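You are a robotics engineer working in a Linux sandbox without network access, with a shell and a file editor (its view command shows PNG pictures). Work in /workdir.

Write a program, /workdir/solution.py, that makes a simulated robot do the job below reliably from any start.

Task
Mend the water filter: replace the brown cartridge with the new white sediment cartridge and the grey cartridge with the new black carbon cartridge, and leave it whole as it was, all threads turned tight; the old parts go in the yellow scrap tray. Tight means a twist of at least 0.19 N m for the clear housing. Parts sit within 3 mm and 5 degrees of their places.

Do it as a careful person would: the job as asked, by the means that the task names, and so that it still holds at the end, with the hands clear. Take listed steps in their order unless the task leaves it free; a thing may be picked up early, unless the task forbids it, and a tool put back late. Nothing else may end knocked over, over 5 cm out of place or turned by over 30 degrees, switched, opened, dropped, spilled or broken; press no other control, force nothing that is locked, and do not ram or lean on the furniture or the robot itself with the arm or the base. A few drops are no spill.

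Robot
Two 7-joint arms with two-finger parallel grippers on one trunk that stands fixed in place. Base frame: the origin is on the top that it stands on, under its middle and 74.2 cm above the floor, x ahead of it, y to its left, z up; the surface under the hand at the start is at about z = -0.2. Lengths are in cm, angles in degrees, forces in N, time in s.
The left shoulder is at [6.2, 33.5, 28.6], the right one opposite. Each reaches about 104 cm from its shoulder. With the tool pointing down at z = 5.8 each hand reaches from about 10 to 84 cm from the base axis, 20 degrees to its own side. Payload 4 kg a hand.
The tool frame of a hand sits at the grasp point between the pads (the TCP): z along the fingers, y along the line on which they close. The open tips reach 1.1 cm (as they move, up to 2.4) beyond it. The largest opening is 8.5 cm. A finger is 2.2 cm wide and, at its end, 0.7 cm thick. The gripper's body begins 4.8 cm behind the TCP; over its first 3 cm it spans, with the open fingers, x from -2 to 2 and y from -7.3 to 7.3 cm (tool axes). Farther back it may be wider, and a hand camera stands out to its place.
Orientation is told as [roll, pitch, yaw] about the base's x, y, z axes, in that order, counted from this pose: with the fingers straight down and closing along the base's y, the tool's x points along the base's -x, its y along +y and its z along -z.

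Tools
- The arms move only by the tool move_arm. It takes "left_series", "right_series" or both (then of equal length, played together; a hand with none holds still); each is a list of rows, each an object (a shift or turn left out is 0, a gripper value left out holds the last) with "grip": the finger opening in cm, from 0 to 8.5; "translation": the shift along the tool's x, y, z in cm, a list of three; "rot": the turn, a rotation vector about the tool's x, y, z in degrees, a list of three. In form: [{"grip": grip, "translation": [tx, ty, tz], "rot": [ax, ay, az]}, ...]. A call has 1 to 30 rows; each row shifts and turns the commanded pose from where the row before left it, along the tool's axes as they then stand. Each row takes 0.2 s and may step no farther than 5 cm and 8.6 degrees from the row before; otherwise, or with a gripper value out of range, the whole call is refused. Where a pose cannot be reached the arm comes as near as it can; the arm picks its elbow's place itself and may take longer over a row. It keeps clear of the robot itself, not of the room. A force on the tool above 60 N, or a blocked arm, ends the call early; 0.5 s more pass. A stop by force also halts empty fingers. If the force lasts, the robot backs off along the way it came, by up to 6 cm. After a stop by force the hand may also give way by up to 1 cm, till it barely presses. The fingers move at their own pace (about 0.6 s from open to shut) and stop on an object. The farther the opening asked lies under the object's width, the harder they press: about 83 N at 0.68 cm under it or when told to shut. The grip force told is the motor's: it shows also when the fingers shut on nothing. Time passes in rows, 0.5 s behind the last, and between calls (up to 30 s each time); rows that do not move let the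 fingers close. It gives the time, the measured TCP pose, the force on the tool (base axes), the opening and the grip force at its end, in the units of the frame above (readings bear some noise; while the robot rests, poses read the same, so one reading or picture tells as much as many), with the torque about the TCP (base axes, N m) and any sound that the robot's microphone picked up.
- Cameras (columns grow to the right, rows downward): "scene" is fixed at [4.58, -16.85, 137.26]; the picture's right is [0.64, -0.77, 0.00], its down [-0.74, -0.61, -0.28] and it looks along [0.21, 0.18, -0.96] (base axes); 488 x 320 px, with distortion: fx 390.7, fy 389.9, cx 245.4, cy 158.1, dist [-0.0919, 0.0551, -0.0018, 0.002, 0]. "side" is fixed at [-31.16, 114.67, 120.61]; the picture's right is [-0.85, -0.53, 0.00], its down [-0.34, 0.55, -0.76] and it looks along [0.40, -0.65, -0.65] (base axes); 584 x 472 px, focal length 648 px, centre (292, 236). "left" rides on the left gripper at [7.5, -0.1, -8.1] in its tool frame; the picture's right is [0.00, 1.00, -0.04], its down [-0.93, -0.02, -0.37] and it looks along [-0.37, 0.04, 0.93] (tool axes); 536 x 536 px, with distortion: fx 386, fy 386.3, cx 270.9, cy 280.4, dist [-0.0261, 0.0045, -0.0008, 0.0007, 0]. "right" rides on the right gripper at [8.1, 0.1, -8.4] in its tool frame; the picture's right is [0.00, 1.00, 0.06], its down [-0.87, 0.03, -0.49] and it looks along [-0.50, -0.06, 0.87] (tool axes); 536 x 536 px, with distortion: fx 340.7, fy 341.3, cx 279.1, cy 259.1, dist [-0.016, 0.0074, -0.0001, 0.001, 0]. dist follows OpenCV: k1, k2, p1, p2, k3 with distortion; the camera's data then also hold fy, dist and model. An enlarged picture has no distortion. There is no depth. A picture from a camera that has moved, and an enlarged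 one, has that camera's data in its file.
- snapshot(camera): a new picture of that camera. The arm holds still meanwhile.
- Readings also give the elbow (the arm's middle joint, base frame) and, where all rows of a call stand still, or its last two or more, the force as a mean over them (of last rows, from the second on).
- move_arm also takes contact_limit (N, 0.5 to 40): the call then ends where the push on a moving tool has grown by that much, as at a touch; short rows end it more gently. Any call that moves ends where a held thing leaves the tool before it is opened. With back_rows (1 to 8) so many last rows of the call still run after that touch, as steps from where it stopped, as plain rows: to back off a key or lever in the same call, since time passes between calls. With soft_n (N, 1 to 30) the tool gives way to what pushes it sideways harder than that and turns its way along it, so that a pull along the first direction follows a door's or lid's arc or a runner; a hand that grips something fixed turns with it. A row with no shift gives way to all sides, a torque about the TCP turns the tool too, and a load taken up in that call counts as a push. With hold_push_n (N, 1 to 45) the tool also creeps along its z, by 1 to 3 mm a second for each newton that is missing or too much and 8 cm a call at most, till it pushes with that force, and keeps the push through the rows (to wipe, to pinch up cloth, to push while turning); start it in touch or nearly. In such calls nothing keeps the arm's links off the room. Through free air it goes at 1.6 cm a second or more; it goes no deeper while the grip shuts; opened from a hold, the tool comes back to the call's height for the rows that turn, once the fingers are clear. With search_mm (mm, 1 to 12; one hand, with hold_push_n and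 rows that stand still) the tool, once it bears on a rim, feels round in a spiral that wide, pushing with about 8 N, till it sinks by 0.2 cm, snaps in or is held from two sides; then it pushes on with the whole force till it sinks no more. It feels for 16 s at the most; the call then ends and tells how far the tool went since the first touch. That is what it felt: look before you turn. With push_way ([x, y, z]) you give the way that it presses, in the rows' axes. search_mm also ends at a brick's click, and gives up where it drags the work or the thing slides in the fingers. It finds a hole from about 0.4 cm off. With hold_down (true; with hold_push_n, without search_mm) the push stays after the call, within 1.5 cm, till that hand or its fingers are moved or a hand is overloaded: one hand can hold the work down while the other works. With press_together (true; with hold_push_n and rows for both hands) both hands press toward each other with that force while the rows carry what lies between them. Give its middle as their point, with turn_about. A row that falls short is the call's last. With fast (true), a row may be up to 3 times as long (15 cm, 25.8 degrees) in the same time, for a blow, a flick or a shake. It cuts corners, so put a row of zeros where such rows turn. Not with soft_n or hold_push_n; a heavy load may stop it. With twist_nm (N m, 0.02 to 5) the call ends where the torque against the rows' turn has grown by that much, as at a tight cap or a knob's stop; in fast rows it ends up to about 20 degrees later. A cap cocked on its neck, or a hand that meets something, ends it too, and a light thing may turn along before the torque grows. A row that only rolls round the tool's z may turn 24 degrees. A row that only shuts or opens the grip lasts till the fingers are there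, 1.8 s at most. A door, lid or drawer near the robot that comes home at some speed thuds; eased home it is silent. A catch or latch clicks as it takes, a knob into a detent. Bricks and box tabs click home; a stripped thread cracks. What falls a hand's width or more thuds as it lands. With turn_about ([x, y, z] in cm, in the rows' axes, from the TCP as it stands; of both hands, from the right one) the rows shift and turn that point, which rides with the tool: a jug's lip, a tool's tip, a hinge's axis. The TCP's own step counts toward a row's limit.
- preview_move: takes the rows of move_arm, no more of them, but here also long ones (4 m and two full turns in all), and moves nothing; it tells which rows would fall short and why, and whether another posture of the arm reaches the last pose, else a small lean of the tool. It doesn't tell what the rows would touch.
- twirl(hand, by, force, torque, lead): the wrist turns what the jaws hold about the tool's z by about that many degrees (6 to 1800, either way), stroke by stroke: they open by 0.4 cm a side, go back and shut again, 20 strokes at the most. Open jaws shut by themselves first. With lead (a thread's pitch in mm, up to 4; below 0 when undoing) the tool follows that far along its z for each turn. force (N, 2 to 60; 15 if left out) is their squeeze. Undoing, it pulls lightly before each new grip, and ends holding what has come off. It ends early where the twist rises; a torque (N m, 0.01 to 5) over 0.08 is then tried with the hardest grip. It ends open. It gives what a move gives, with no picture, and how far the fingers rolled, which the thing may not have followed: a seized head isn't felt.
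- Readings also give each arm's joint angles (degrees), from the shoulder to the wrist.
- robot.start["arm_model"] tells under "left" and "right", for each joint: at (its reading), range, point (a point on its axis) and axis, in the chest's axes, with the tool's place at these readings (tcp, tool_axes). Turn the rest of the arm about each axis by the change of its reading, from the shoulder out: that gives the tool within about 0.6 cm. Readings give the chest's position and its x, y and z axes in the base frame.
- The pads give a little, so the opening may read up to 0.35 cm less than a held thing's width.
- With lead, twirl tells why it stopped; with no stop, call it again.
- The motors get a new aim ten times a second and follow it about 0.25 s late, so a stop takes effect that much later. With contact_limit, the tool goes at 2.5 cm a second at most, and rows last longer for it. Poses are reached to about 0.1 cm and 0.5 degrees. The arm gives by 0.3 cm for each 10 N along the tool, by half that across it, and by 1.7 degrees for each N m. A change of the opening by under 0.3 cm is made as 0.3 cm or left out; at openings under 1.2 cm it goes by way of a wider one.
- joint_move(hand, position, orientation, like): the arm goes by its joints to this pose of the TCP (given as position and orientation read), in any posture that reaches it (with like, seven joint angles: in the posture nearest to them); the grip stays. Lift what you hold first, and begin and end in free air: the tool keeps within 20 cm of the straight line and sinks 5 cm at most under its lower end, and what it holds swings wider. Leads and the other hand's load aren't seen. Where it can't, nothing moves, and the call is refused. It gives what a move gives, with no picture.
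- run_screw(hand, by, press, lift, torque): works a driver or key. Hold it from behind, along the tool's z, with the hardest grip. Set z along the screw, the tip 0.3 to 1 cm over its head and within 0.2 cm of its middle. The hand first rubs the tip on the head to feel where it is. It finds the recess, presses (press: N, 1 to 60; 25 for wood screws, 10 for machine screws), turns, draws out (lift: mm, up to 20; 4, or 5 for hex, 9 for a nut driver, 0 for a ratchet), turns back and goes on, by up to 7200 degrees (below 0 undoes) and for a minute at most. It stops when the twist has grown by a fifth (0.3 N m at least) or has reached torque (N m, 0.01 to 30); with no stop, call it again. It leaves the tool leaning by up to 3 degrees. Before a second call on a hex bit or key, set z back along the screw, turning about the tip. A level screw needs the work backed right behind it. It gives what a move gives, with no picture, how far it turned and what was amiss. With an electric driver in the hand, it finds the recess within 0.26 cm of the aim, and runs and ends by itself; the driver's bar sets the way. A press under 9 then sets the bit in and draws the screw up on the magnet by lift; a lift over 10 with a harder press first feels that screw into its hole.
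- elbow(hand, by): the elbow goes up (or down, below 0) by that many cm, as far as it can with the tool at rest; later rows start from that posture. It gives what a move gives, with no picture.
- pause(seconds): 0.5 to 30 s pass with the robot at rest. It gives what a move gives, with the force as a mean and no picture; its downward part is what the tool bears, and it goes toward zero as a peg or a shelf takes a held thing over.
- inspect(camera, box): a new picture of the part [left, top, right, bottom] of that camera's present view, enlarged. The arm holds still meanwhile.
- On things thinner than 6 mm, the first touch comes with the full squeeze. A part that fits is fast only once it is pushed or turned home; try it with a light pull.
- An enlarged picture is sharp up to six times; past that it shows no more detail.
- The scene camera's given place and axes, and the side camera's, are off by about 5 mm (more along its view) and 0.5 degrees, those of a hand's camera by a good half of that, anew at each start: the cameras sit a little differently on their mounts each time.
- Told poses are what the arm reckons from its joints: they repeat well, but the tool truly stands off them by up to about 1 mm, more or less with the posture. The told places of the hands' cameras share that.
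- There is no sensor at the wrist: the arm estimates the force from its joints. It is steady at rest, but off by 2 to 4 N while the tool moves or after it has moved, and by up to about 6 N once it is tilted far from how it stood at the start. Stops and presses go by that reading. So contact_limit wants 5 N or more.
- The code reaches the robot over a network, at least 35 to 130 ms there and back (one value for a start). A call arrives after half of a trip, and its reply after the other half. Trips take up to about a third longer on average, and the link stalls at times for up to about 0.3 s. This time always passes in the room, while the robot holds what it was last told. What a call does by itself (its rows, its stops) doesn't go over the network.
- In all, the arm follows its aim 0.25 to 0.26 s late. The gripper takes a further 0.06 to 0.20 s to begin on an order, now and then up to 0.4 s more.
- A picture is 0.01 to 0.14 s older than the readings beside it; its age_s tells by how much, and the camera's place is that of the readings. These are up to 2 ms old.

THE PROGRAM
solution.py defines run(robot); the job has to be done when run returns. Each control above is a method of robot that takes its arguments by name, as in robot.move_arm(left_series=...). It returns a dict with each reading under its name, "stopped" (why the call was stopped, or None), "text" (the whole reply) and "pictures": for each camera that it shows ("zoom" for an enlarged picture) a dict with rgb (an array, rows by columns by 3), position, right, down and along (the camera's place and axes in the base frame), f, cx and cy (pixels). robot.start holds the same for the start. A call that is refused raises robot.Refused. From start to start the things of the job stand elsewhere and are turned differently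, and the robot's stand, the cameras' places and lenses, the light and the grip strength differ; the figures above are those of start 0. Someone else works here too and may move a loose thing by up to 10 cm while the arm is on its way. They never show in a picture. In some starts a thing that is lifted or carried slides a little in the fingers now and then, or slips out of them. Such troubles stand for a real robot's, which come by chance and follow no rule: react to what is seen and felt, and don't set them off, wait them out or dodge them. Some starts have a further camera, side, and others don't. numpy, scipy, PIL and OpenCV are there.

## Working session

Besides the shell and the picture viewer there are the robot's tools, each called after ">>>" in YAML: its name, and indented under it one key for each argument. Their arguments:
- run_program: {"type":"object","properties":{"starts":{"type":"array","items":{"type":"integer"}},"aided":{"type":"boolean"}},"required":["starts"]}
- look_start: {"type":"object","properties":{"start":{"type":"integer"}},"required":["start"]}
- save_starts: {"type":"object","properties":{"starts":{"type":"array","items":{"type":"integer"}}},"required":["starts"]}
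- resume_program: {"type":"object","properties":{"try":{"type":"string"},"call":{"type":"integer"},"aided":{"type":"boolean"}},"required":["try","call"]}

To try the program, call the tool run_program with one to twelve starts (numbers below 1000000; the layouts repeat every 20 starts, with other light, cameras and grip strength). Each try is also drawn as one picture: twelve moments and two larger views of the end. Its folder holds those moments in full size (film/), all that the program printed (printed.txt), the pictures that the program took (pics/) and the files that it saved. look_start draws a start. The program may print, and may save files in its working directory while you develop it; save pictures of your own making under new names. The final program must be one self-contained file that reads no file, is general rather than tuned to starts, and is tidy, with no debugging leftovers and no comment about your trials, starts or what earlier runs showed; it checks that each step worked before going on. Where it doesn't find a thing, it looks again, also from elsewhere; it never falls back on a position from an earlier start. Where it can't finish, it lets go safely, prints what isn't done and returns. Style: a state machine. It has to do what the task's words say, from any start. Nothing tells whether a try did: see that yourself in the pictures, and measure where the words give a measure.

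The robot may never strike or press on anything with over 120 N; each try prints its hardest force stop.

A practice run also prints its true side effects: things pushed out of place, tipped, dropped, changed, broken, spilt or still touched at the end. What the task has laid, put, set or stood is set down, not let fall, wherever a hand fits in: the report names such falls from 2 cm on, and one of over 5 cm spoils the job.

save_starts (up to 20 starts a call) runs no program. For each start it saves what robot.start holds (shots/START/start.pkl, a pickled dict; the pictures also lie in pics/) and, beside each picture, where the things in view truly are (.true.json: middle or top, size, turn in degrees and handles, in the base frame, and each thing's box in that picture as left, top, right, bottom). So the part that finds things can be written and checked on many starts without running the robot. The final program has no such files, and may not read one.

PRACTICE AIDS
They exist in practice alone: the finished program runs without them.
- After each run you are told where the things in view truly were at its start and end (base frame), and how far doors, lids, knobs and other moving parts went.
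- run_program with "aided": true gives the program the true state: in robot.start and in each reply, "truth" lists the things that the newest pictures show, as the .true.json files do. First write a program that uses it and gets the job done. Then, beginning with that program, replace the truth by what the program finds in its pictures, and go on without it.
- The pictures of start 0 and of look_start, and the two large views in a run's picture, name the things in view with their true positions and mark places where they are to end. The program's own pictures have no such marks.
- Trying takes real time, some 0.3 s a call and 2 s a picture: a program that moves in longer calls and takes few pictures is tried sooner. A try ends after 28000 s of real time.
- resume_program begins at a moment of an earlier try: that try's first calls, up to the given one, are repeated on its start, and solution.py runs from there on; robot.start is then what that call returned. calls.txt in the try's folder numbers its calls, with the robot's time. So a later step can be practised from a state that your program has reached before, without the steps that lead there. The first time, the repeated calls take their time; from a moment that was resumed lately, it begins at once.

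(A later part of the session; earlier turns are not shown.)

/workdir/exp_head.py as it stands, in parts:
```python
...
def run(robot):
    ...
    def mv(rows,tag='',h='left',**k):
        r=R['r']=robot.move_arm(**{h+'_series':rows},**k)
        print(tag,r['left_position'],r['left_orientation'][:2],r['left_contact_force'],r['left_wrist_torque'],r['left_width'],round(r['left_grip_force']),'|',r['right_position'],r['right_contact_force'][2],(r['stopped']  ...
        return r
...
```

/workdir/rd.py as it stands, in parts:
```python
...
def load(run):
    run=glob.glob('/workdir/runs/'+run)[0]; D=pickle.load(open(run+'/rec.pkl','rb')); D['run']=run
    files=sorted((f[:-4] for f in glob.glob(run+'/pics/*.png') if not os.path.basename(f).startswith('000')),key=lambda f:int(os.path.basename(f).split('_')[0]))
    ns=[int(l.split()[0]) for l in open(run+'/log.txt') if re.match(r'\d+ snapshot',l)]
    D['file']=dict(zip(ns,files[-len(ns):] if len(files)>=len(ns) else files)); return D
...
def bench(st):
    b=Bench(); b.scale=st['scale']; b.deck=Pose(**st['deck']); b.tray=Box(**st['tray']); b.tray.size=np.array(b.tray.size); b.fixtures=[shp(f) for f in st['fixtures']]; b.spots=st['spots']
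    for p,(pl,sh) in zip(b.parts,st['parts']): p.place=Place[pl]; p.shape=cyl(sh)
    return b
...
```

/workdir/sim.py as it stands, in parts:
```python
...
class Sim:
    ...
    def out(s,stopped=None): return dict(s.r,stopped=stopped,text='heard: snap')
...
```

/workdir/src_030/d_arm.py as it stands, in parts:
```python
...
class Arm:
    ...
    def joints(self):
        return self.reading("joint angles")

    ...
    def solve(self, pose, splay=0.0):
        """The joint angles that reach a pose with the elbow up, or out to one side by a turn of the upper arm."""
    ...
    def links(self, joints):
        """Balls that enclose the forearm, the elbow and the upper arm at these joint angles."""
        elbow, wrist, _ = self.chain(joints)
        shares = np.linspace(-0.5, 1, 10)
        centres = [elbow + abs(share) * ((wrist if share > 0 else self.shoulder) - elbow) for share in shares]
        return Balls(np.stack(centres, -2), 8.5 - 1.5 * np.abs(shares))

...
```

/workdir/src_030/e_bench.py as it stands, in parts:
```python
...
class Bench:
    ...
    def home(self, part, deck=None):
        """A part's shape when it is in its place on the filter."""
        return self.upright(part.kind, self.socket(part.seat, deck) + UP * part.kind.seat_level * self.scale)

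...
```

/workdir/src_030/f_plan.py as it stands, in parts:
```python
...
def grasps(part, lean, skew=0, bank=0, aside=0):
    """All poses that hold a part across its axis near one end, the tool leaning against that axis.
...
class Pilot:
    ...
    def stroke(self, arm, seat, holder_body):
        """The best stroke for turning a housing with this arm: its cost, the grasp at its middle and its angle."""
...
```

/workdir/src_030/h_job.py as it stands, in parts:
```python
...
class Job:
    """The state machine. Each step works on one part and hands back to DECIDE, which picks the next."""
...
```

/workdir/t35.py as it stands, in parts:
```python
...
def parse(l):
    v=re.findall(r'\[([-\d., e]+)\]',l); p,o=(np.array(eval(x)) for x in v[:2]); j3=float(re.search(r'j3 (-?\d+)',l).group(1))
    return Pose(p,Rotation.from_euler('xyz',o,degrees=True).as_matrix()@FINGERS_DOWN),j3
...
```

>>> run_program:
  starts: [2024,2008,2031,2012,2035,2016,2037,2019,2013,2034,2018,2025]
  aided: false

```text
start 2024: the program ran to its end; ended at 1355 s after 562 calls; force stops 0; side effects: none; picture: runs/030_start2024/film.png
truly, at the start (base frame, cm): white sediment cartridge middle [38.1, 34.6, 5.0], turned -108.0 degrees; black carbon cartridge middle [33.2, 43.8, 4.1], turned -1.0 degrees; blue end cap middle [36.0, 12.7, 14.6], turned -92.0 degrees; clear housing middle [36.0, 12.7, 10.6], turned 32.0 degrees; blue end cap middle [35.7, 1.9, 14.6], turned -92.0 degrees; clear housing middle [35.7, 1.9, 10.6], turned 62.0 degrees; brown cartridge middle [36.0, 12.7, 9.0], turned -92.0 degrees; grey cartridge middle [35.7, 1.9, 9.0], turned -92.0 degrees; scrap top [31.7, -18.7, 0.8], turned 96.0 degrees; water filter leaflet middle [57.3, 9.8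, 12.7], turned -90.0 degrees; water filter base middle [35.9, 6.2, 7.7], turned -92.0 degrees; yellow scrap tray middle [31.7, -18.7, 1.7], turned 96.0 degrees; grey board middle [30.9, 6.5, -0.1], turned -90.0 degrees
truly, at the end (base frame, cm): white sediment cartridge middle [36.3, 12.9, 9.0], turned 150.0 degrees; black carbon cartridge middle [36.0, 2.1, 9.0], turned -71.0 degrees; blue end cap middle [36.2, 12.9, 14.6], turned -74.0 degrees; clear housing middle [36.2, 12.9, 10.5], turned -59.0 degrees; blue end cap middle [35.9, 2.1, 14.6], turned -59.0 degrees; clear housing middle [35.9, 2.1, 10.5], turned -37.0 degrees; brown cartridge middle [30.8, -22.1, 5.5], turned -100.0 degrees; grey cartridge middle [35.3, -14.8, 5.5], turned -118.0 degrees; scrap top [31.7, -18.5, 0.8], turned 96.0 degrees; red gift box left inner wall middle [3.7, -68.7, -0.4], turned to -0.0 degrees (shut 90.0, open 0.0); red gift box left lid wing middle [19.3, -77.1, -0.4], turned to 0.0 degrees (shut 90.0, open 0.0)
truly, parts that move: red gift box left inner wall turns from 90 (shut) to 0 (open) degrees: -0 at the start, -0 to -0 on the way, -0 at the end; red gift box left lid wing turns from 90 (shut) to 0 (open) degrees: 0 at the start, 0 to 0 on the way, 0 at the end
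FIT: the blue end cap is not where it was
The filter has its new cartridges and is closed tight; the old ones are in the tray.

start 2008: the program ran to its end; ended at 1396 s after 545 calls; force stops 0; side effects: none; picture: runs/030_start2008/film.png
truly, at the start (base frame, cm): white sediment cartridge middle [34.1, 33.6, 4.3], turned -154.0 degrees; black carbon cartridge middle [49.2, 27.3, 4.3], turned -104.0 degrees; blue end cap middle [36.9, 2.6, 15.0], turned -71.0 degrees; clear housing middle [36.9, 2.6, 10.8], turned -38.0 degrees; blue end cap middle [40.4, -7.8, 15.0], turned -71.0 degrees; clear housing middle [40.4, -7.8, 10.8], turned -71.0 degrees; brown cartridge middle [36.9, 2.6, 9.2], turned -71.0 degrees; grey cartridge middle [40.4, -7.8, 9.2], turned -71.0 degrees; scrap top [38.1, -29.5, 0.8], turned 86.0 degrees; yellow scrap tray middle [38.1, -29.5, 1.6], turned 86.0 degrees; water filter base middle [39.0, -3.7, 7.9], turned -71.0 degrees; water filter leaflet middle [60.8, -3.6, 12.8], turned -83.0 degrees; grey board middle [34.3, -4.7, 0.0], turned -84.0 degrees
truly, at the end (base frame, cm): white sediment cartridge middle [37.0, 2.6, 9.2], turned 161.0 degrees; black carbon cartridge middle [40.6, -7.9, 9.2], turned -136.0 degrees; blue end cap middle [37.0, 2.6, 15.0], turned -125.0 degrees; clear housing middle [37.0, 2.6, 10.8], turned -132.0 degrees; blue end cap middle [40.6, -7.8, 15.0], turned -170.0 degrees; clear housing middle [40.6, -7.8, 10.8], turned -170.0 degrees; brown cartridge middle [41.7, -26.8, 5.6], turned -104.0 degrees; grey cartridge middle [34.5, -32.1, 5.6], turned -59.0 degrees; scrap top [38.2, -29.5, 0.8], turned 86.0 degrees
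truly, parts that move: red gift box left lid wing turns from 90 (shut) to 0 (open) degrees: 0 at the start, 0 to 0 on the way, 0 at the end
The filter has its new cartridges and is closed tight; the old ones are in the tray.

start 2031: the program ran to its end; ended at 1368 s after 571 calls; force stops 0; side effects: none; picture: runs/030_start2031/film.png
truly, at the start (base frame, cm): white sediment cartridge middle [39.5, 25.6, 5.9], turned -76.0 degrees; black carbon cartridge middle [29.2, 10.2, 5.9], turned -28.0 degrees; blue end cap middle [39.4, 0.7, 16.3], turned -100.0 degrees; clear housing middle [39.4, 0.7, 11.9], turned -18.0 degrees; blue end cap middle [37.3, -10.8, 16.3], turned -100.0 degrees; clear housing middle [37.3, -10.8, 12.0], turned 107.0 degrees; brown cartridge middle [39.4, 0.7, 10.1], turned -100.0 degrees; grey cartridge middle [37.3, -10.8, 10.1], turned -100.0 degrees; scrap top [33.4, -31.2, 1.2], turned 75.0 degrees; water filter base middle [38.1, -6.3, 8.7], turned -100.0 degrees; grey board middle [32.2, -5.8, 0.3], turned -91.0 degrees; water filter leaflet middle [57.6, -8.6, 13.1], turned -92.0 degrees; yellow scrap tray middle [33.4, -31.2, 2.0], turned 75.0 degrees
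truly, at the end (base frame, cm): white sediment cartridge middle [39.8, 0.4, 10.1], turned -111.0 degrees; black carbon cartridge middle [37.6, -11.1, 10.1], turned -17.0 degrees; blue end cap middle [39.7, 0.5, 16.3], turned -118.0 degrees; clear housing middle [39.7, 0.5, 11.8], turned 162.0 degrees; blue end cap middle [37.6, -11.0, 16.3], turned -31.0 degrees; clear housing middle [37.6, -11.0, 11.8], turned -39.0 degrees; brown cartridge middle [37.3, -29.6, 6.3], turned 153.0 degrees; grey cartridge middle [29.7, -33.2, 6.3], turned 165.0 degrees; scrap top [33.6, -31.3, 1.2], turned 75.0 degrees; yellow scrap tray middle [33.6, -31.3, 2.0], turned 75.0 degrees
The filter has its new cartridges and is closed tight; the old ones are in the tray.

start 2012: the program ran to its end; ended at 1600 s after 644 calls; force stops 0; side effects: none; picture: runs/030_start2012/film.png
truly, at the start (base frame, cm): white sediment cartridge middle [42.4, 23.1, 5.4], turned 78.0 degrees; black carbon cartridge middle [39.5, 31.3, 5.4], turned 60.0 degrees; blue end cap middle [41.9, 1.3, 14.8], turned -90.0 degrees; clear housing middle [41.9, 1.3, 10.7], turned -90.0 degrees; blue end cap middle [41.9, -9.3, 14.8], turned -90.0 degrees; clear housing middle [41.9, -9.3, 10.9], turned 57.0 degrees; brown cartridge middle [41.9, 1.3, 9.2], turned -90.0 degrees; grey cartridge middle [41.9, -9.3, 9.2], turned -90.0 degrees; scrap top [36.8, -27.8, 1.2], turned -167.0 degrees; yellow scrap tray middle [36.8, -27.8, 2.0], turned -167.0 degrees; water filter base middle [41.9, -5.1, 8.0], turned -90.0 degrees; water filter leaflet middle [61.8, -2.5, 13.1], turned -95.0 degrees; grey board middle [36.2, -1.9, 0.3], turned -92.0 degrees
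truly, at the end (base frame, cm): white sediment cartridge middle [42.0, 1.3, 9.2], turned 58.0 degrees; black carbon cartridge middle [42.3, -9.3, 9.2], turned 21.0 degrees; blue end cap middle [42.1, 1.2, 14.8], turned -5.0 degrees; clear housing middle [42.1, 1.2, 10.7], turned 40.0 degrees; blue end cap middle [42.2, -9.3, 14.8], turned -171.0 degrees; clear housing middle [42.2, -9.3, 10.7], turned 55.0 degrees; brown cartridge middle [33.5, -25.7, 5.8], turned -143.0 degrees; grey cartridge middle [40.5, -30.0, 5.8], turned 47.0 degrees; scrap top [36.9, -27.8, 1.2], turned -167.0 degrees
SCRAP: the grey cartridge slipped out of the fingers
The filter has its new cartridges and is closed tight; the old ones are in the tray.

start 2035: the program ran to its end; ended at 1514 s after 610 calls; force stops 0; side effects: none; picture: runs/030_start2035/film.png
truly, at the start (base frame, cm): white sediment cartridge middle [33.4, 24.6, 5.7], turned -130.0 degrees; black carbon cartridge middle [44.4, 24.0, 5.7], turned -137.0 degrees; blue end cap middle [40.3, 3.6, 15.8], turned -70.0 degrees; clear housing middle [40.3, 3.6, 11.6], turned 139.0 degrees; blue end cap middle [44.2, -7.1, 15.8], turned -70.0 degrees; clear housing middle [44.2, -7.1, 11.4], turned -70.0 degrees; brown cartridge middle [40.3, 3.6, 9.8], turned -70.0 degrees; grey cartridge middle [44.2, -7.1, 9.8], turned -70.0 degrees; scrap top [35.8, -23.0, 1.1], turned 164.0 degrees; yellow scrap tray middle [35.8, -23.0, 2.0], turned 164.0 degrees; water filter base middle [42.6, -2.8, 8.5], turned -70.0 degrees; water filter leaflet middle [62.6, 4.1, 13.0], turned -87.0 degrees; grey board middle [35.8, 0.2, 0.2], turned -87.0 degrees
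truly, at the end (base frame, cm): white sediment cartridge middle [40.5, 3.6, 9.8], turned -163.0 degrees; black carbon cartridge middle [44.4, -7.4, 9.8], turned -169.0 degrees; blue end cap middle [40.5, 3.5, 15.8], turned 50.0 degrees; clear housing middle [40.5, 3.5, 11.4], turned 127.0 degrees; blue end cap middle [44.4, -7.3, 15.8], turned -164.0 degrees; clear housing middle [44.4, -7.3, 11.4], turned -22.0 degrees; brown cartridge middle [34.0, -19.7, 6.1], turned -95.0 degrees; grey cartridge middle [37.8, -26.6, 6.1], turned -101.0 degrees; scrap top [35.9, -23.1, 1.1], turned 164.0 degrees; red gift box left inner wall middle [12.6, -76.3, -0.1], turned to -0.0 degrees (shut 90.0, open 0.0)
truly, parts that move: red gift box left inner wall turns from 90 (shut) to 0 (open) degrees: -0 at the start, -0 to -0 on the way, -0 at the end
The filter has its new cartridges and is closed tight; the old ones are in the tray.

start 2016: the program ran to its end; ended at 1545 s after 631 calls; force stops 0; side effects: none; picture: runs/030_start2016/film.png
truly, at the start (base frame, cm): white sediment cartridge middle [38.7, 3.9, 4.7], turned -163.0 degrees; black carbon cartridge middle [33.6, 13.0, 4.7], turned -76.0 degrees; blue end cap middle [35.7, -10.2, 14.4], turned -95.0 degrees; clear housing middle [35.7, -10.2, 10.4], turned 150.0 degrees; blue end cap middle [34.7, -21.0, 14.4], turned -95.0 degrees; clear housing middle [34.7, -21.0, 10.2], turned -95.0 degrees; brown cartridge middle [35.7, -10.2, 8.6], turned -95.0 degrees; grey cartridge middle [34.7, -21.0, 8.6], turned -95.0 degrees; scrap top [27.8, -39.9, 0.4], turned -7.0 degrees; water filter leaflet middle [57.9, -13.6, 12.3], turned -93.0 degrees; water filter base middle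 [35.1, -16.8, 7.3], turned -95.0 degrees; grey board middle [31.9, -14.6, -0.5], turned -95.0 degrees; yellow scrap tray middle [27.8, -39.9, 1.2], turned -7.0 degrees
truly, at the end (base frame, cm): white sediment cartridge middle [36.1, -10.5, 8.6], turned 173.0 degrees; black carbon cartridge middle [35.0, -21.4, 8.6], turned -100.0 degrees; blue end cap middle [36.0, -10.5, 14.4], turned 6.0 degrees; clear housing middle [36.0, -10.5, 10.2], turned 158.0 degrees; blue end cap middle [35.0, -21.3, 14.4], turned -39.0 degrees; clear housing middle [35.0, -21.3, 10.2], turned -103.0 degrees; brown cartridge middle [30.0, -43.4, 5.1], turned -166.0 degrees; grey cartridge middle [30.6, -37.3, 5.1], turned -152.0 degrees; scrap top [28.0, -40.1, 0.4], turned -7.0 degrees; yellow scrap tray middle [28.0, -40.1, 1.2], turned -7.0 degrees
truly, parts that move: red gift box left inner wall turns from 90 (shut) to 0 (open) degrees: -0 at the start, -0 to -0 on the way, -0 at the end; red gift box left lid wing turns from 90 (shut) to 0 (open) degrees: 0 at the start, 0 to 0 on the way, 0 at the end; red gift box left wall top turns from 90 (shut) to 0 (open) degrees: -0 at the start, -0 to -0 on the way, -0 at the end; red gift box left back ear turns from 90 (shut) to 0 (open) degrees: 0 at the start, 0 to 0 on the way, 0 at the end; red gift box left outer wall turns from 90 (shut) to 0 (open) degrees: -0 at the start, -0 to -0 on the way, -0 at the end; red gift box tuck flap turns from 90 (shut) to 0 (open) degrees: -0 at the start, -0 to -0 on the way, -0 at the end
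FIT: the blue end cap is not where it was
The filter has its new cartridges and is closed tight; the old ones are in the tray.

start 2037: the program ran to its end; ended at 1417 s after 577 calls; force stops 0; side effects: none; picture: runs/030_start2037/film.png
truly, at the start (base frame, cm): white sediment cartridge middle [29.3, 24.3, 4.6], turned -63.0 degrees; black carbon cartridge middle [43.9, 20.5, 4.6], turned -7.0 degrees; blue end cap middle [39.4, 1.3, 14.0], turned -87.0 degrees; clear housing middle [39.4, 1.3, 9.9], turned -87.0 degrees; blue end cap middle [39.9, -9.2, 14.0], turned -87.0 degrees; clear housing middle [39.9, -9.2, 9.9], turned -87.0 degrees; brown cartridge middle [39.4, 1.3, 8.4], turned -87.0 degrees; grey cartridge middle [39.9, -9.2, 8.4], turned -87.0 degrees; scrap top [38.6, -29.0, 0.5], turned 96.0 degrees; yellow scrap tray middle [38.6, -29.0, 1.3], turned 96.0 degrees; water filter leaflet middle [61.8, -1.6, 12.4], turned -87.0 degrees; water filter base middle [39.7, -5.0, 7.2], turned -87.0 degrees; grey board middle [35.8, -1.6, -0.4], turned -86.0 degrees
truly, at the end (base frame, cm): white sediment cartridge middle [39.5, 1.6, 8.4], turned -85.0 degrees; black carbon cartridge middle [40.1, -9.0, 8.4], turned -28.0 degrees; blue end cap middle [39.6, 1.6, 14.0], turned -120.0 degrees; clear housing middle [39.6, 1.6, 9.9], turned 27.0 degrees; blue end cap middle [40.1, -8.9, 14.0], turned -90.0 degrees; clear housing middle [40.1, -8.9, 9.9], turned 28.0 degrees; brown cartridge middle [35.2, -26.1, 5.0], turned -83.0 degrees; grey cartridge middle [42.5, -31.8, 5.0], turned -93.0 degrees; scrap top [38.9, -29.0, 0.5], turned 96.0 degrees
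truly, parts that move: red gift box left inner wall turns from 90 (shut) to 0 (open) degrees: -0 at the start, -0 to -0 on the way, -0 at the end; red gift box left lid wing turns from 90 (shut) to 0 (open) degrees: 0 at the start, 0 to 0 on the way, 0 at the end; red gift box left back ear turns from 90 (shut) to 0 (open) degrees: 0 at the start, 0 to 0 on the way, 0 at the end; red gift box lid turns from 90 (shut) to 0 (open) degrees: -0 at the start, -0 to -0 on the way, -0 at the end; red gift box back wall turns from 90 (shut) to 0 (open) degrees: -0 at the start, -0 to -0 on the way, -0 at the end; red gift box left wall top turns from 90 (shut) to 0 (open) degrees: -0 at the start, -0 to -0 on the way, -0 at the end; red gift box left outer wall turns from 90 (shut) to 0 (open) degrees: -0 at the start, -0 to -0 on the way, -0 at the end
FIT: the blue end cap is not where it was
The filter has its new cartridges and is closed tight; the old ones are in the tray.

start 2019: the program ran to its end; ended at 1476 s after 597 calls; force stops 0; side effects: none; picture: runs/030_start2019/film.png
truly, at the start (base frame, cm): white sediment cartridge middle [40.1, 25.0, 5.3], turned 144.0 degrees; black carbon cartridge middle [43.1, 36.5, 5.3], turned 41.0 degrees; blue end cap middle [42.2, 6.0, 15.5], turned -105.0 degrees; clear housing middle [42.2, 6.0, 11.1], turned -105.0 degrees; blue end cap middle [39.1, -5.0, 15.5], turned -105.0 degrees; clear housing middle [39.1, -5.0, 11.1], turned -105.0 degrees; brown cartridge middle [42.2, 6.0, 9.5], turned -105.0 degrees; grey cartridge middle [39.1, -5.0, 9.5], turned -105.0 degrees; scrap top [38.0, -25.1, 0.8], turned -176.0 degrees; water filter leaflet middle [61.9, 4.9, 12.7], turned -84.0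 degrees; yellow scrap tray middle [38.0, -25.1, 1.6], turned -176.0 degrees; water filter base middle [40.4, -0.6, 8.1], turned -105.0 degrees; grey board middle [35.9, 2.0, -0.1], turned -86.0 degrees
truly, at the end (base frame, cm): white sediment cartridge middle [42.4, 5.9, 9.5], turned 123.0 degrees; black carbon cartridge middle [39.3, -5.1, 9.5], turned -9.0 degrees; blue end cap middle [42.3, 6.0, 15.5], turned -12.0 degrees; clear housing middle [42.3, 6.0, 11.1], turned -107.0 degrees; blue end cap middle [39.3, -5.0, 15.5], turned 165.0 degrees; clear housing middle [39.3, -5.0, 11.1], turned -24.0 degrees; brown cartridge middle [35.6, -22.5, 5.7], turned -160.0 degrees; grey cartridge middle [40.8, -28.1, 5.7], turned 128.0 degrees; scrap top [38.1, -25.2, 0.8], turned -176.0 degrees; red gift box left inner wall middle [14.5, -75.1, -0.4], turned to -0.0 degrees (shut 90.0, open 0.0)
truly, parts that move: red gift box left inner wall turns from 90 (shut) to 0 (open) degrees: -0 at the start, -0 to -0 on the way, -0 at the end
The filter has its new cartridges and is closed tight; the old ones are in the tray.

start 2013: the program ran to its end; ended at 1414 s after 611 calls; force stops 0; side effects: none; picture: runs/030_start2013/film.png
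truly, at the start (base frame, cm): white sediment cartridge middle [38.6, 28.0, 5.1], turned 83.0 degrees; black carbon cartridge middle [31.2, 20.8, 5.1], turned -127.0 degrees; blue end cap middle [34.2, 5.6, 14.1], turned -90.0 degrees; clear housing middle [34.2, 5.6, 10.2], turned -90.0 degrees; blue end cap middle [34.3, -4.5, 14.1], turned -90.0 degrees; clear housing middle [34.3, -4.5, 10.2], turned -90.0 degrees; brown cartridge middle [34.2, 5.6, 8.8], turned -90.0 degrees; grey cartridge middle [34.3, -4.5, 8.8], turned -90.0 degrees; scrap top [27.8, -23.8, 1.1], turned 97.0 degrees; water filter leaflet middle [53.0, -2.8, 13.0], turned -90.0 degrees; water filter base middle [34.3, -0.5, 7.6], turned -90.0 degrees; yellow scrap tray middle [27.8, -23.8, 1.9], turned 97.0 degrees; grey board middle [27.9, -0.4, 0.2], turned -92.0 degrees
truly, at the end (base frame, cm): white sediment cartridge middle [34.7, 5.5, 8.8], turned 50.0 degrees; black carbon cartridge middle [34.9, -4.8, 8.8], turned -165.0 degrees; blue end cap middle [34.8, 5.5, 14.1], turned 3.0 degrees; clear housing middle [34.8, 5.5, 10.2], turned 118.0 degrees; blue end cap middle [34.8, -4.7, 14.1], turned 114.0 degrees; clear housing middle [34.8, -4.7, 10.2], turned 88.0 degrees; brown cartridge middle [31.5, -20.8, 5.5], turned -116.0 degrees; grey cartridge middle [24.7, -27.2, 5.5], turned -131.0 degrees; scrap top [28.2, -24.0, 1.1], turned 97.0 degrees
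truly, parts that move: red gift box left lid wing turns from 90 (shut) to 0 (open) degrees: 0 at the start, 0 to 0 on the way, 0 at the end
FIT: the blue end cap is not where it was
The filter has its new cartridges and is closed tight; the old ones are in the tray.

start 2034: the program ran to its end; ended at 1514 s after 649 calls; force stops 0; side effects: none; picture: runs/030_start2034/film.png
truly, at the start (base frame, cm): white sediment cartridge middle [48.3, 23.9, 4.8], turned 145.0 degrees; black carbon cartridge middle [19.7, 27.6, 5.8], turned 139.0 degrees; blue end cap middle [34.7, 5.5, 16.2], turned -104.0 degrees; clear housing middle [34.7, 5.5, 11.8], turned 13.0 degrees; blue end cap middle [31.9, -5.8, 16.2], turned -104.0 degrees; clear housing middle [31.9, -5.8, 11.7], turned -104.0 degrees; brown cartridge middle [34.7, 5.5, 10.1], turned -104.0 degrees; grey cartridge middle [31.9, -5.8, 10.1], turned -104.0 degrees; scrap top [30.7, -26.9, 1.2], turned 97.0 degrees; water filter leaflet middle [54.0, -4.9, 13.1], turned -88.0 degrees; water filter base middle [33.0, -1.4, 8.7], turned -104.0 degrees; yellow scrap tray middle [30.7, -26.9, 2.0], turned 97.0 degrees; grey board middle [27.6, -2.4, 0.3], turned -86.0 degrees
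truly, at the end (base frame, cm): white sediment cartridge middle [36.0, 4.9, 10.1], turned 27.0 degrees; black carbon cartridge middle [33.0, -6.3, 10.1], turned -163.0 degrees; blue end cap middle [36.0, 5.0, 16.2], turned -159.0 degrees; clear housing middle [36.0, 5.0, 11.7], turned 23.0 degrees; blue end cap middle [32.9, -6.3, 16.2], turned 29.0 degrees; clear housing middle [32.9, -6.3, 11.7], turned -86.0 degrees; brown cartridge middle [27.9, -24.4, 6.2], turned -131.0 degrees; grey cartridge middle [34.9, -29.9, 6.2], turned 160.0 degrees; scrap top [31.3, -27.2, 1.2], turned 97.0 degrees
truly, parts that move: red gift box left lid wing turns from 90 (shut) to 0 (open) degrees: 0 at the start, 0 to 0 on the way, 0 at the end
FIT: the blue end cap is not where it was
The filter has its new cartridges and is closed tight; the old ones are in the tray.

start 2018: the program ran to its end; ended at 1497 s after 605 calls; force stops 0; side effects: none; picture: runs/030_start2018/film.png
truly, at the start (base frame, cm): white sediment cartridge middle [42.4, 29.3, 5.7], turned -113.0 degrees; black carbon cartridge middle [34.0, 42.8, 4.7], turned 18.0 degrees; blue end cap middle [37.9, 7.2, 16.0], turned -98.0 degrees; clear housing middle [37.9, 7.2, 11.6], turned -98.0 degrees; blue end cap middle [36.3, -4.2, 16.0], turned -98.0 degrees; clear housing middle [36.3, -4.2, 11.8], turned 151.0 degrees; brown cartridge middle [37.9, 7.2, 9.9], turned -98.0 degrees; grey cartridge middle [36.3, -4.2, 9.9], turned -98.0 degrees; scrap top [29.6, -23.7, 1.1], turned 88.0 degrees; water filter leaflet middle [56.5, -0.3, 13.0], turned -93.0 degrees; water filter base middle [36.9, 0.3, 8.6], turned -98.0 degrees; yellow scrap tray middle [29.6, -23.7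, 1.9], turned 88.0 degrees; grey board middle [30.5, 2.1, 0.2], turned -92.0 degrees
truly, at the end (base frame, cm): white sediment cartridge middle [38.0, 7.3, 9.9], turned -157.0 degrees; black carbon cartridge middle [36.4, -4.2, 9.9], turned -75.0 degrees; blue end cap middle [37.9, 7.4, 16.0], turned -70.0 degrees; clear housing middle [37.9, 7.4, 11.6], turned -5.0 degrees; blue end cap middle [36.3, -4.1, 16.0], turned -43.0 degrees; clear housing middle [36.3, -4.1, 11.6], turned -89.0 degrees; brown cartridge middle [26.0, -20.7, 6.1], turned -137.0 degrees; grey cartridge middle [33.0, -26.3, 6.1], turned 167.0 degrees; scrap top [29.6, -23.6, 1.1], turned 88.0 degrees
UNSCREW: there is no room to turn the housing
The filter has its new cartridges and is closed tight; the old ones are in the tray.

start 2025: the program ran to its end; ended at 1348 s after 565 calls; force stops 0; side effects: none; picture: runs/030_start2025/film.png
truly, at the start (base frame, cm): white sediment cartridge middle [30.1, 18.8, 5.3], turned -41.0 degrees; black carbon cartridge middle [29.9, 31.0, 5.3], turned 83.0 degrees; blue end cap middle [33.5, 3.5, 15.2], turned -92.0 degrees; clear housing middle [33.5, 3.5, 11.1], turned 80.0 degrees; blue end cap middle [33.1, -7.6, 15.2], turned -92.0 degrees; clear housing middle [33.1, -7.6, 10.9], turned -92.0 degrees; brown cartridge middle [33.5, 3.5, 9.3], turned -92.0 degrees; grey cartridge middle [33.1, -7.6, 9.3], turned -92.0 degrees; scrap top [25.4, -28.9, 0.8], turned 93.0 degrees; water filter leaflet middle [52.8, -2.7, 12.7], turned -92.0 degrees; water filter base middle [33.3, -3.2, 8.0], turned -92.0 degrees; yellow scrap tray middle [25.4, -28.9, 1.6], turned 93.0 degrees; grey board middle [27.8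, -1.9, 0.0], turned -92.0 degrees
truly, at the end (base frame, cm): white sediment cartridge middle [33.9, 3.9, 9.3], turned -48.0 degrees; black carbon cartridge middle [33.6, -7.4, 9.3], turned 23.0 degrees; blue end cap middle [33.8, 3.8, 15.2], turned -23.0 degrees; clear housing middle [33.8, 3.8, 10.9], turned -144.0 degrees; blue end cap middle [33.5, -7.3, 15.2], turned -11.0 degrees; clear housing middle [33.5, -7.3, 10.9], turned 76.0 degrees; brown cartridge middle [21.7, -26.2, 5.7], turned -118.0 degrees; grey cartridge middle [29.5, -31.3, 5.7], turned 171.0 degrees; scrap top [25.6, -28.7, 0.8], turned 93.0 degrees; yellow scrap tray middle [25.6, -28.7, 1.6], turned 93.0 degrees
The filter has its new cartridges and is closed tight; the old ones are in the tray.
```

```bash
cd /workdir && ls runs/030_start2012/film | head -20; python3 - <<'EOF'
import cv2,glob,numpy as np
ims=[]
for r in sorted(glob.glob('/workdir/runs/030_*')):
    f=sorted(glob.glob(r+'/pics/*.png'))
    I=np.hstack([cv2.resize(cv2.imread(x),(240,240),interpolation=cv2.INTER_AREA) for x in (f[-1],f[-4])]); cv2.putText(I,r[-4:],(4,18),0,.6,(0,0,255),2); ims.append(I)
cv2.imwrite('/workdir/view/end030.png',np.vstack([np.hstack(ims[i:i+3]) for i in range(0,12,3)]))
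EOF
cat > t40.py <<'EOF'
from sim import *
D=load('028_start1038'); s=Sim(18,0); s.J=J=Job(s); P=J.pilot; L,R=J.arms; seen=set()
for r in D['rec']:
    m=r['views'][-1]; rd=m['reading']
    if r['what']=='filter' and 25<rd['right_contact_force'][2]<36:
        J.bench=P.bench=bench(r['state']); L.link.readings.update(rd); H=R.body; print(R.joints.round(),R.pose.position.round(1),[type(f).__name__ for f in P.bench.fixtures])
        for seat in P.bench.seats:
            pose=grasps(replace(seat.housing,shape=P.bench.home(seat.housing)),0)[0]; out=[]
            for sp in(-40,-20,0,20,40):
                B=L.links(L.solve(pose,sp)); G=cdist(B.centres,H.centres)-B.radii[:,None]-H.radii; out.append((round(float(G.min()),1),*map(int,np.unravel_index(G.argmin(),G.shape))))
            c,g,st=P.stroke(L,seat,H); print('   ',round(c),st,g.splay,out)
EOF
python3 t40.py
```

```text
00_0s.png
01_51s.png
02_95s.png
03_164s.png
04_260s.png
05_369s.png
06_566s.png
07_750s.png
08_932s.png
09_1149s.png
10_1353s.png
11_1600s.png
[ 75.  48.  -7. 143. 127.  62. -79.] [32.4  1.2  7. ] ['Cylinder', 'Cylinder', 'Cylinder', 'Box', 'Box']
    1 144.0 0 [(10.5, 7, 31), (8.8, 6, 31), (6.6, 6, 31), (4.1, 5, 31), (0.7, 5, 31)]
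    55 144.0 -20 [(5.5, 7, 31), (2.8, 6, 31), (0.2, 5, 31), (-3.2, 5, 31), (-6.9, 5, 31)]
[ 75.  48.  -7. 143. 127.  62. -79.] [32.4  1.2  7. ] ['Cylinder', 'Cylinder', 'Cylinder', 'Box', 'Box']
    1 144.0 0 [(10.5, 7, 31), (8.8, 6, 31), (6.6, 6, 31), (4.1, 5, 31), (0.7, 5, 31)]
    55 144.0 -20 [(5.4, 7, 31), (2.8, 6, 31), (0.2, 5, 31), (-3.2, 5, 31), (-6.9, 5, 31)]
[ 74.  51.  -8. 146. 130.  69. -84.] [32.6  1.   7. ] ['Cylinder', 'Cylinder', 'Cylinder', 'Box', 'Box']
    0 144.0 -20 [(9.0, 7, 31), (7.3, 7, 31), (5.2, 6, 31), (2.9, 5, 31), (-0.5, 5, 31)]
    2038 144.0 -20 [(4.1, 7, 31), (1.5, 6, 31), (-1.0, 6, 31), (-4.3, 5, 31), (-8.1, 5, 31)]
[ 76.  49.  -7. 143. 126.  63. -79.] [32.7  1.2  7. ] ['Cylinder', 'Cylinder', 'Cylinder', 'Box', 'Box']
    1 144.0 -20 [(10.6, 7, 31), (8.8, 6, 31), (6.6, 6, 31), (4.0, 5, 31), (0.6, 5, 31)]
    52 144.0 -20 [(5.6, 7, 31), (2.9, 6, 31), (0.2, 5, 31), (-3.2, 5, 31), (-6.9, 5, 31)]
```

View /workdir/view/end030.png

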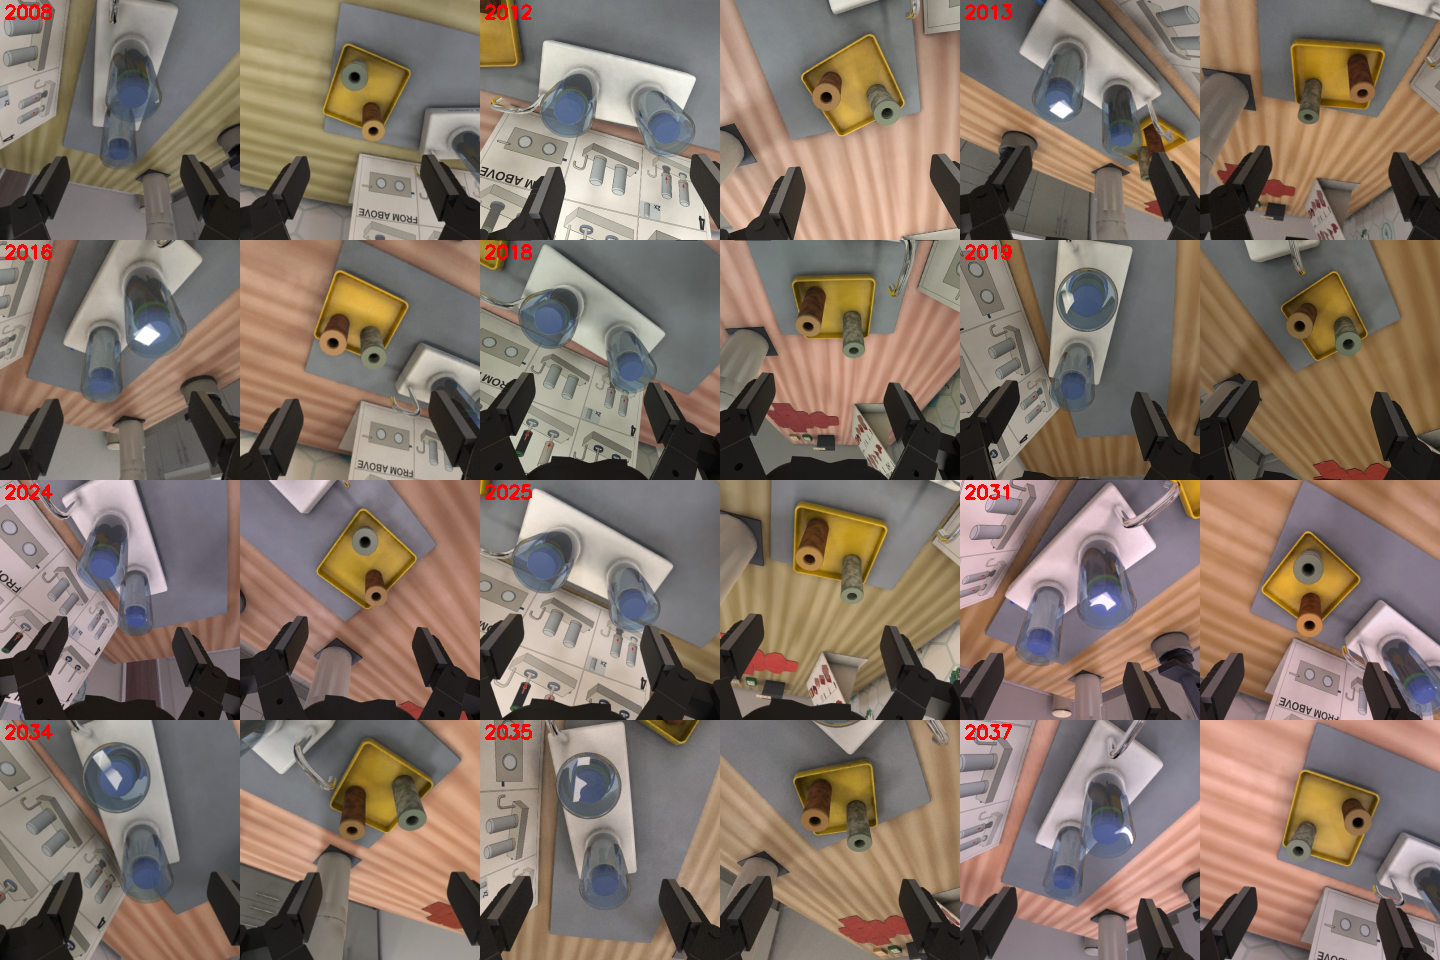

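```bash
cd /workdir && cmp solution.py solution_final_030.py && echo same && wc -l solution.py && python -c "import ast,sys;ast.parse(open('solution.py').read());print('parses')" && grep -n -i -E "truth|open\(|imwrite|pickle|\.save|start [0-9]|trial|earlier run|debug|TODO" solution.py | head -20
```

```text
same
2159 solution.py
parses
504:        trials = random.multivariate_normal(change, spread, 50 * len(spans))
505:        scores = likeness(views, kind, poses(trials), blur, 24) - 0.004 * np.sum(trials ** 2, 1)
506:        best = trials[np.argsort(-scores)[:len(trials) // 8]]
590:        def misses(trial):
592:                                   for (view, _, curve), (pixels, normals, _) in zip(curves(trial), edges)])
594:        def residuals(trial):
595:            miss, softness = misses(trial), 4 * reach
597:            return np.concatenate([weights * softened, trial / spreads])
```

```bash
cd /workdir && ls && ls -d runs/* 2>/dev/null | tail -20; ls | wc -l
```

```text
__pycache__
brief.py
build.sh
caps.py
dev.py
e1.py
e2.py
ed.py
exp_head.py
extra_forced.py
hist.py
lg.sh
lib0.py
mo.py
mont.py
moved.py
pics
pr.sh
quick.py
rd.py
runs
sb.sh
shots
show_truth.py
sim.py
sims.sh
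solution.py
solution_dbg_024.py
solution_final_027.py
solution_final_030.py
src
src_019
src_023
src_027
src_030
start0
t1.py
t10.py
t11.py
t12.py
t13.py
t14.py
t15.py
t16.py
t17.py
t18.py
t19.py
t2.py
t20.py
t21.py
t22.py
t23.py
t24.py
t25.py
t26.py
t27.py
t28.py
t29.py
t3.py
t30.py
t31.py
t32.py
t33.py
t34.py
t35.py
t36.py
t37.py
t38.py
t39.py
t4.py
t40.py
t5.py
t6.py
t7.py
t7b.py
t8.py
t9.py
tight.py
vd.py
view
runs/029_start205
runs/029_start206
runs/029_start207
runs/029_start209
runs/029_start210
runs/029_start213
runs/029_start214
runs/029_start218
runs/030_start2008
runs/030_start2012
runs/030_start2013
runs/030_start2016
runs/030_start2018
runs/030_start2019
runs/030_start2024
runs/030_start2025
runs/030_start2031
runs/030_start2034
runs/030_start2035
runs/030_start2037
81
```

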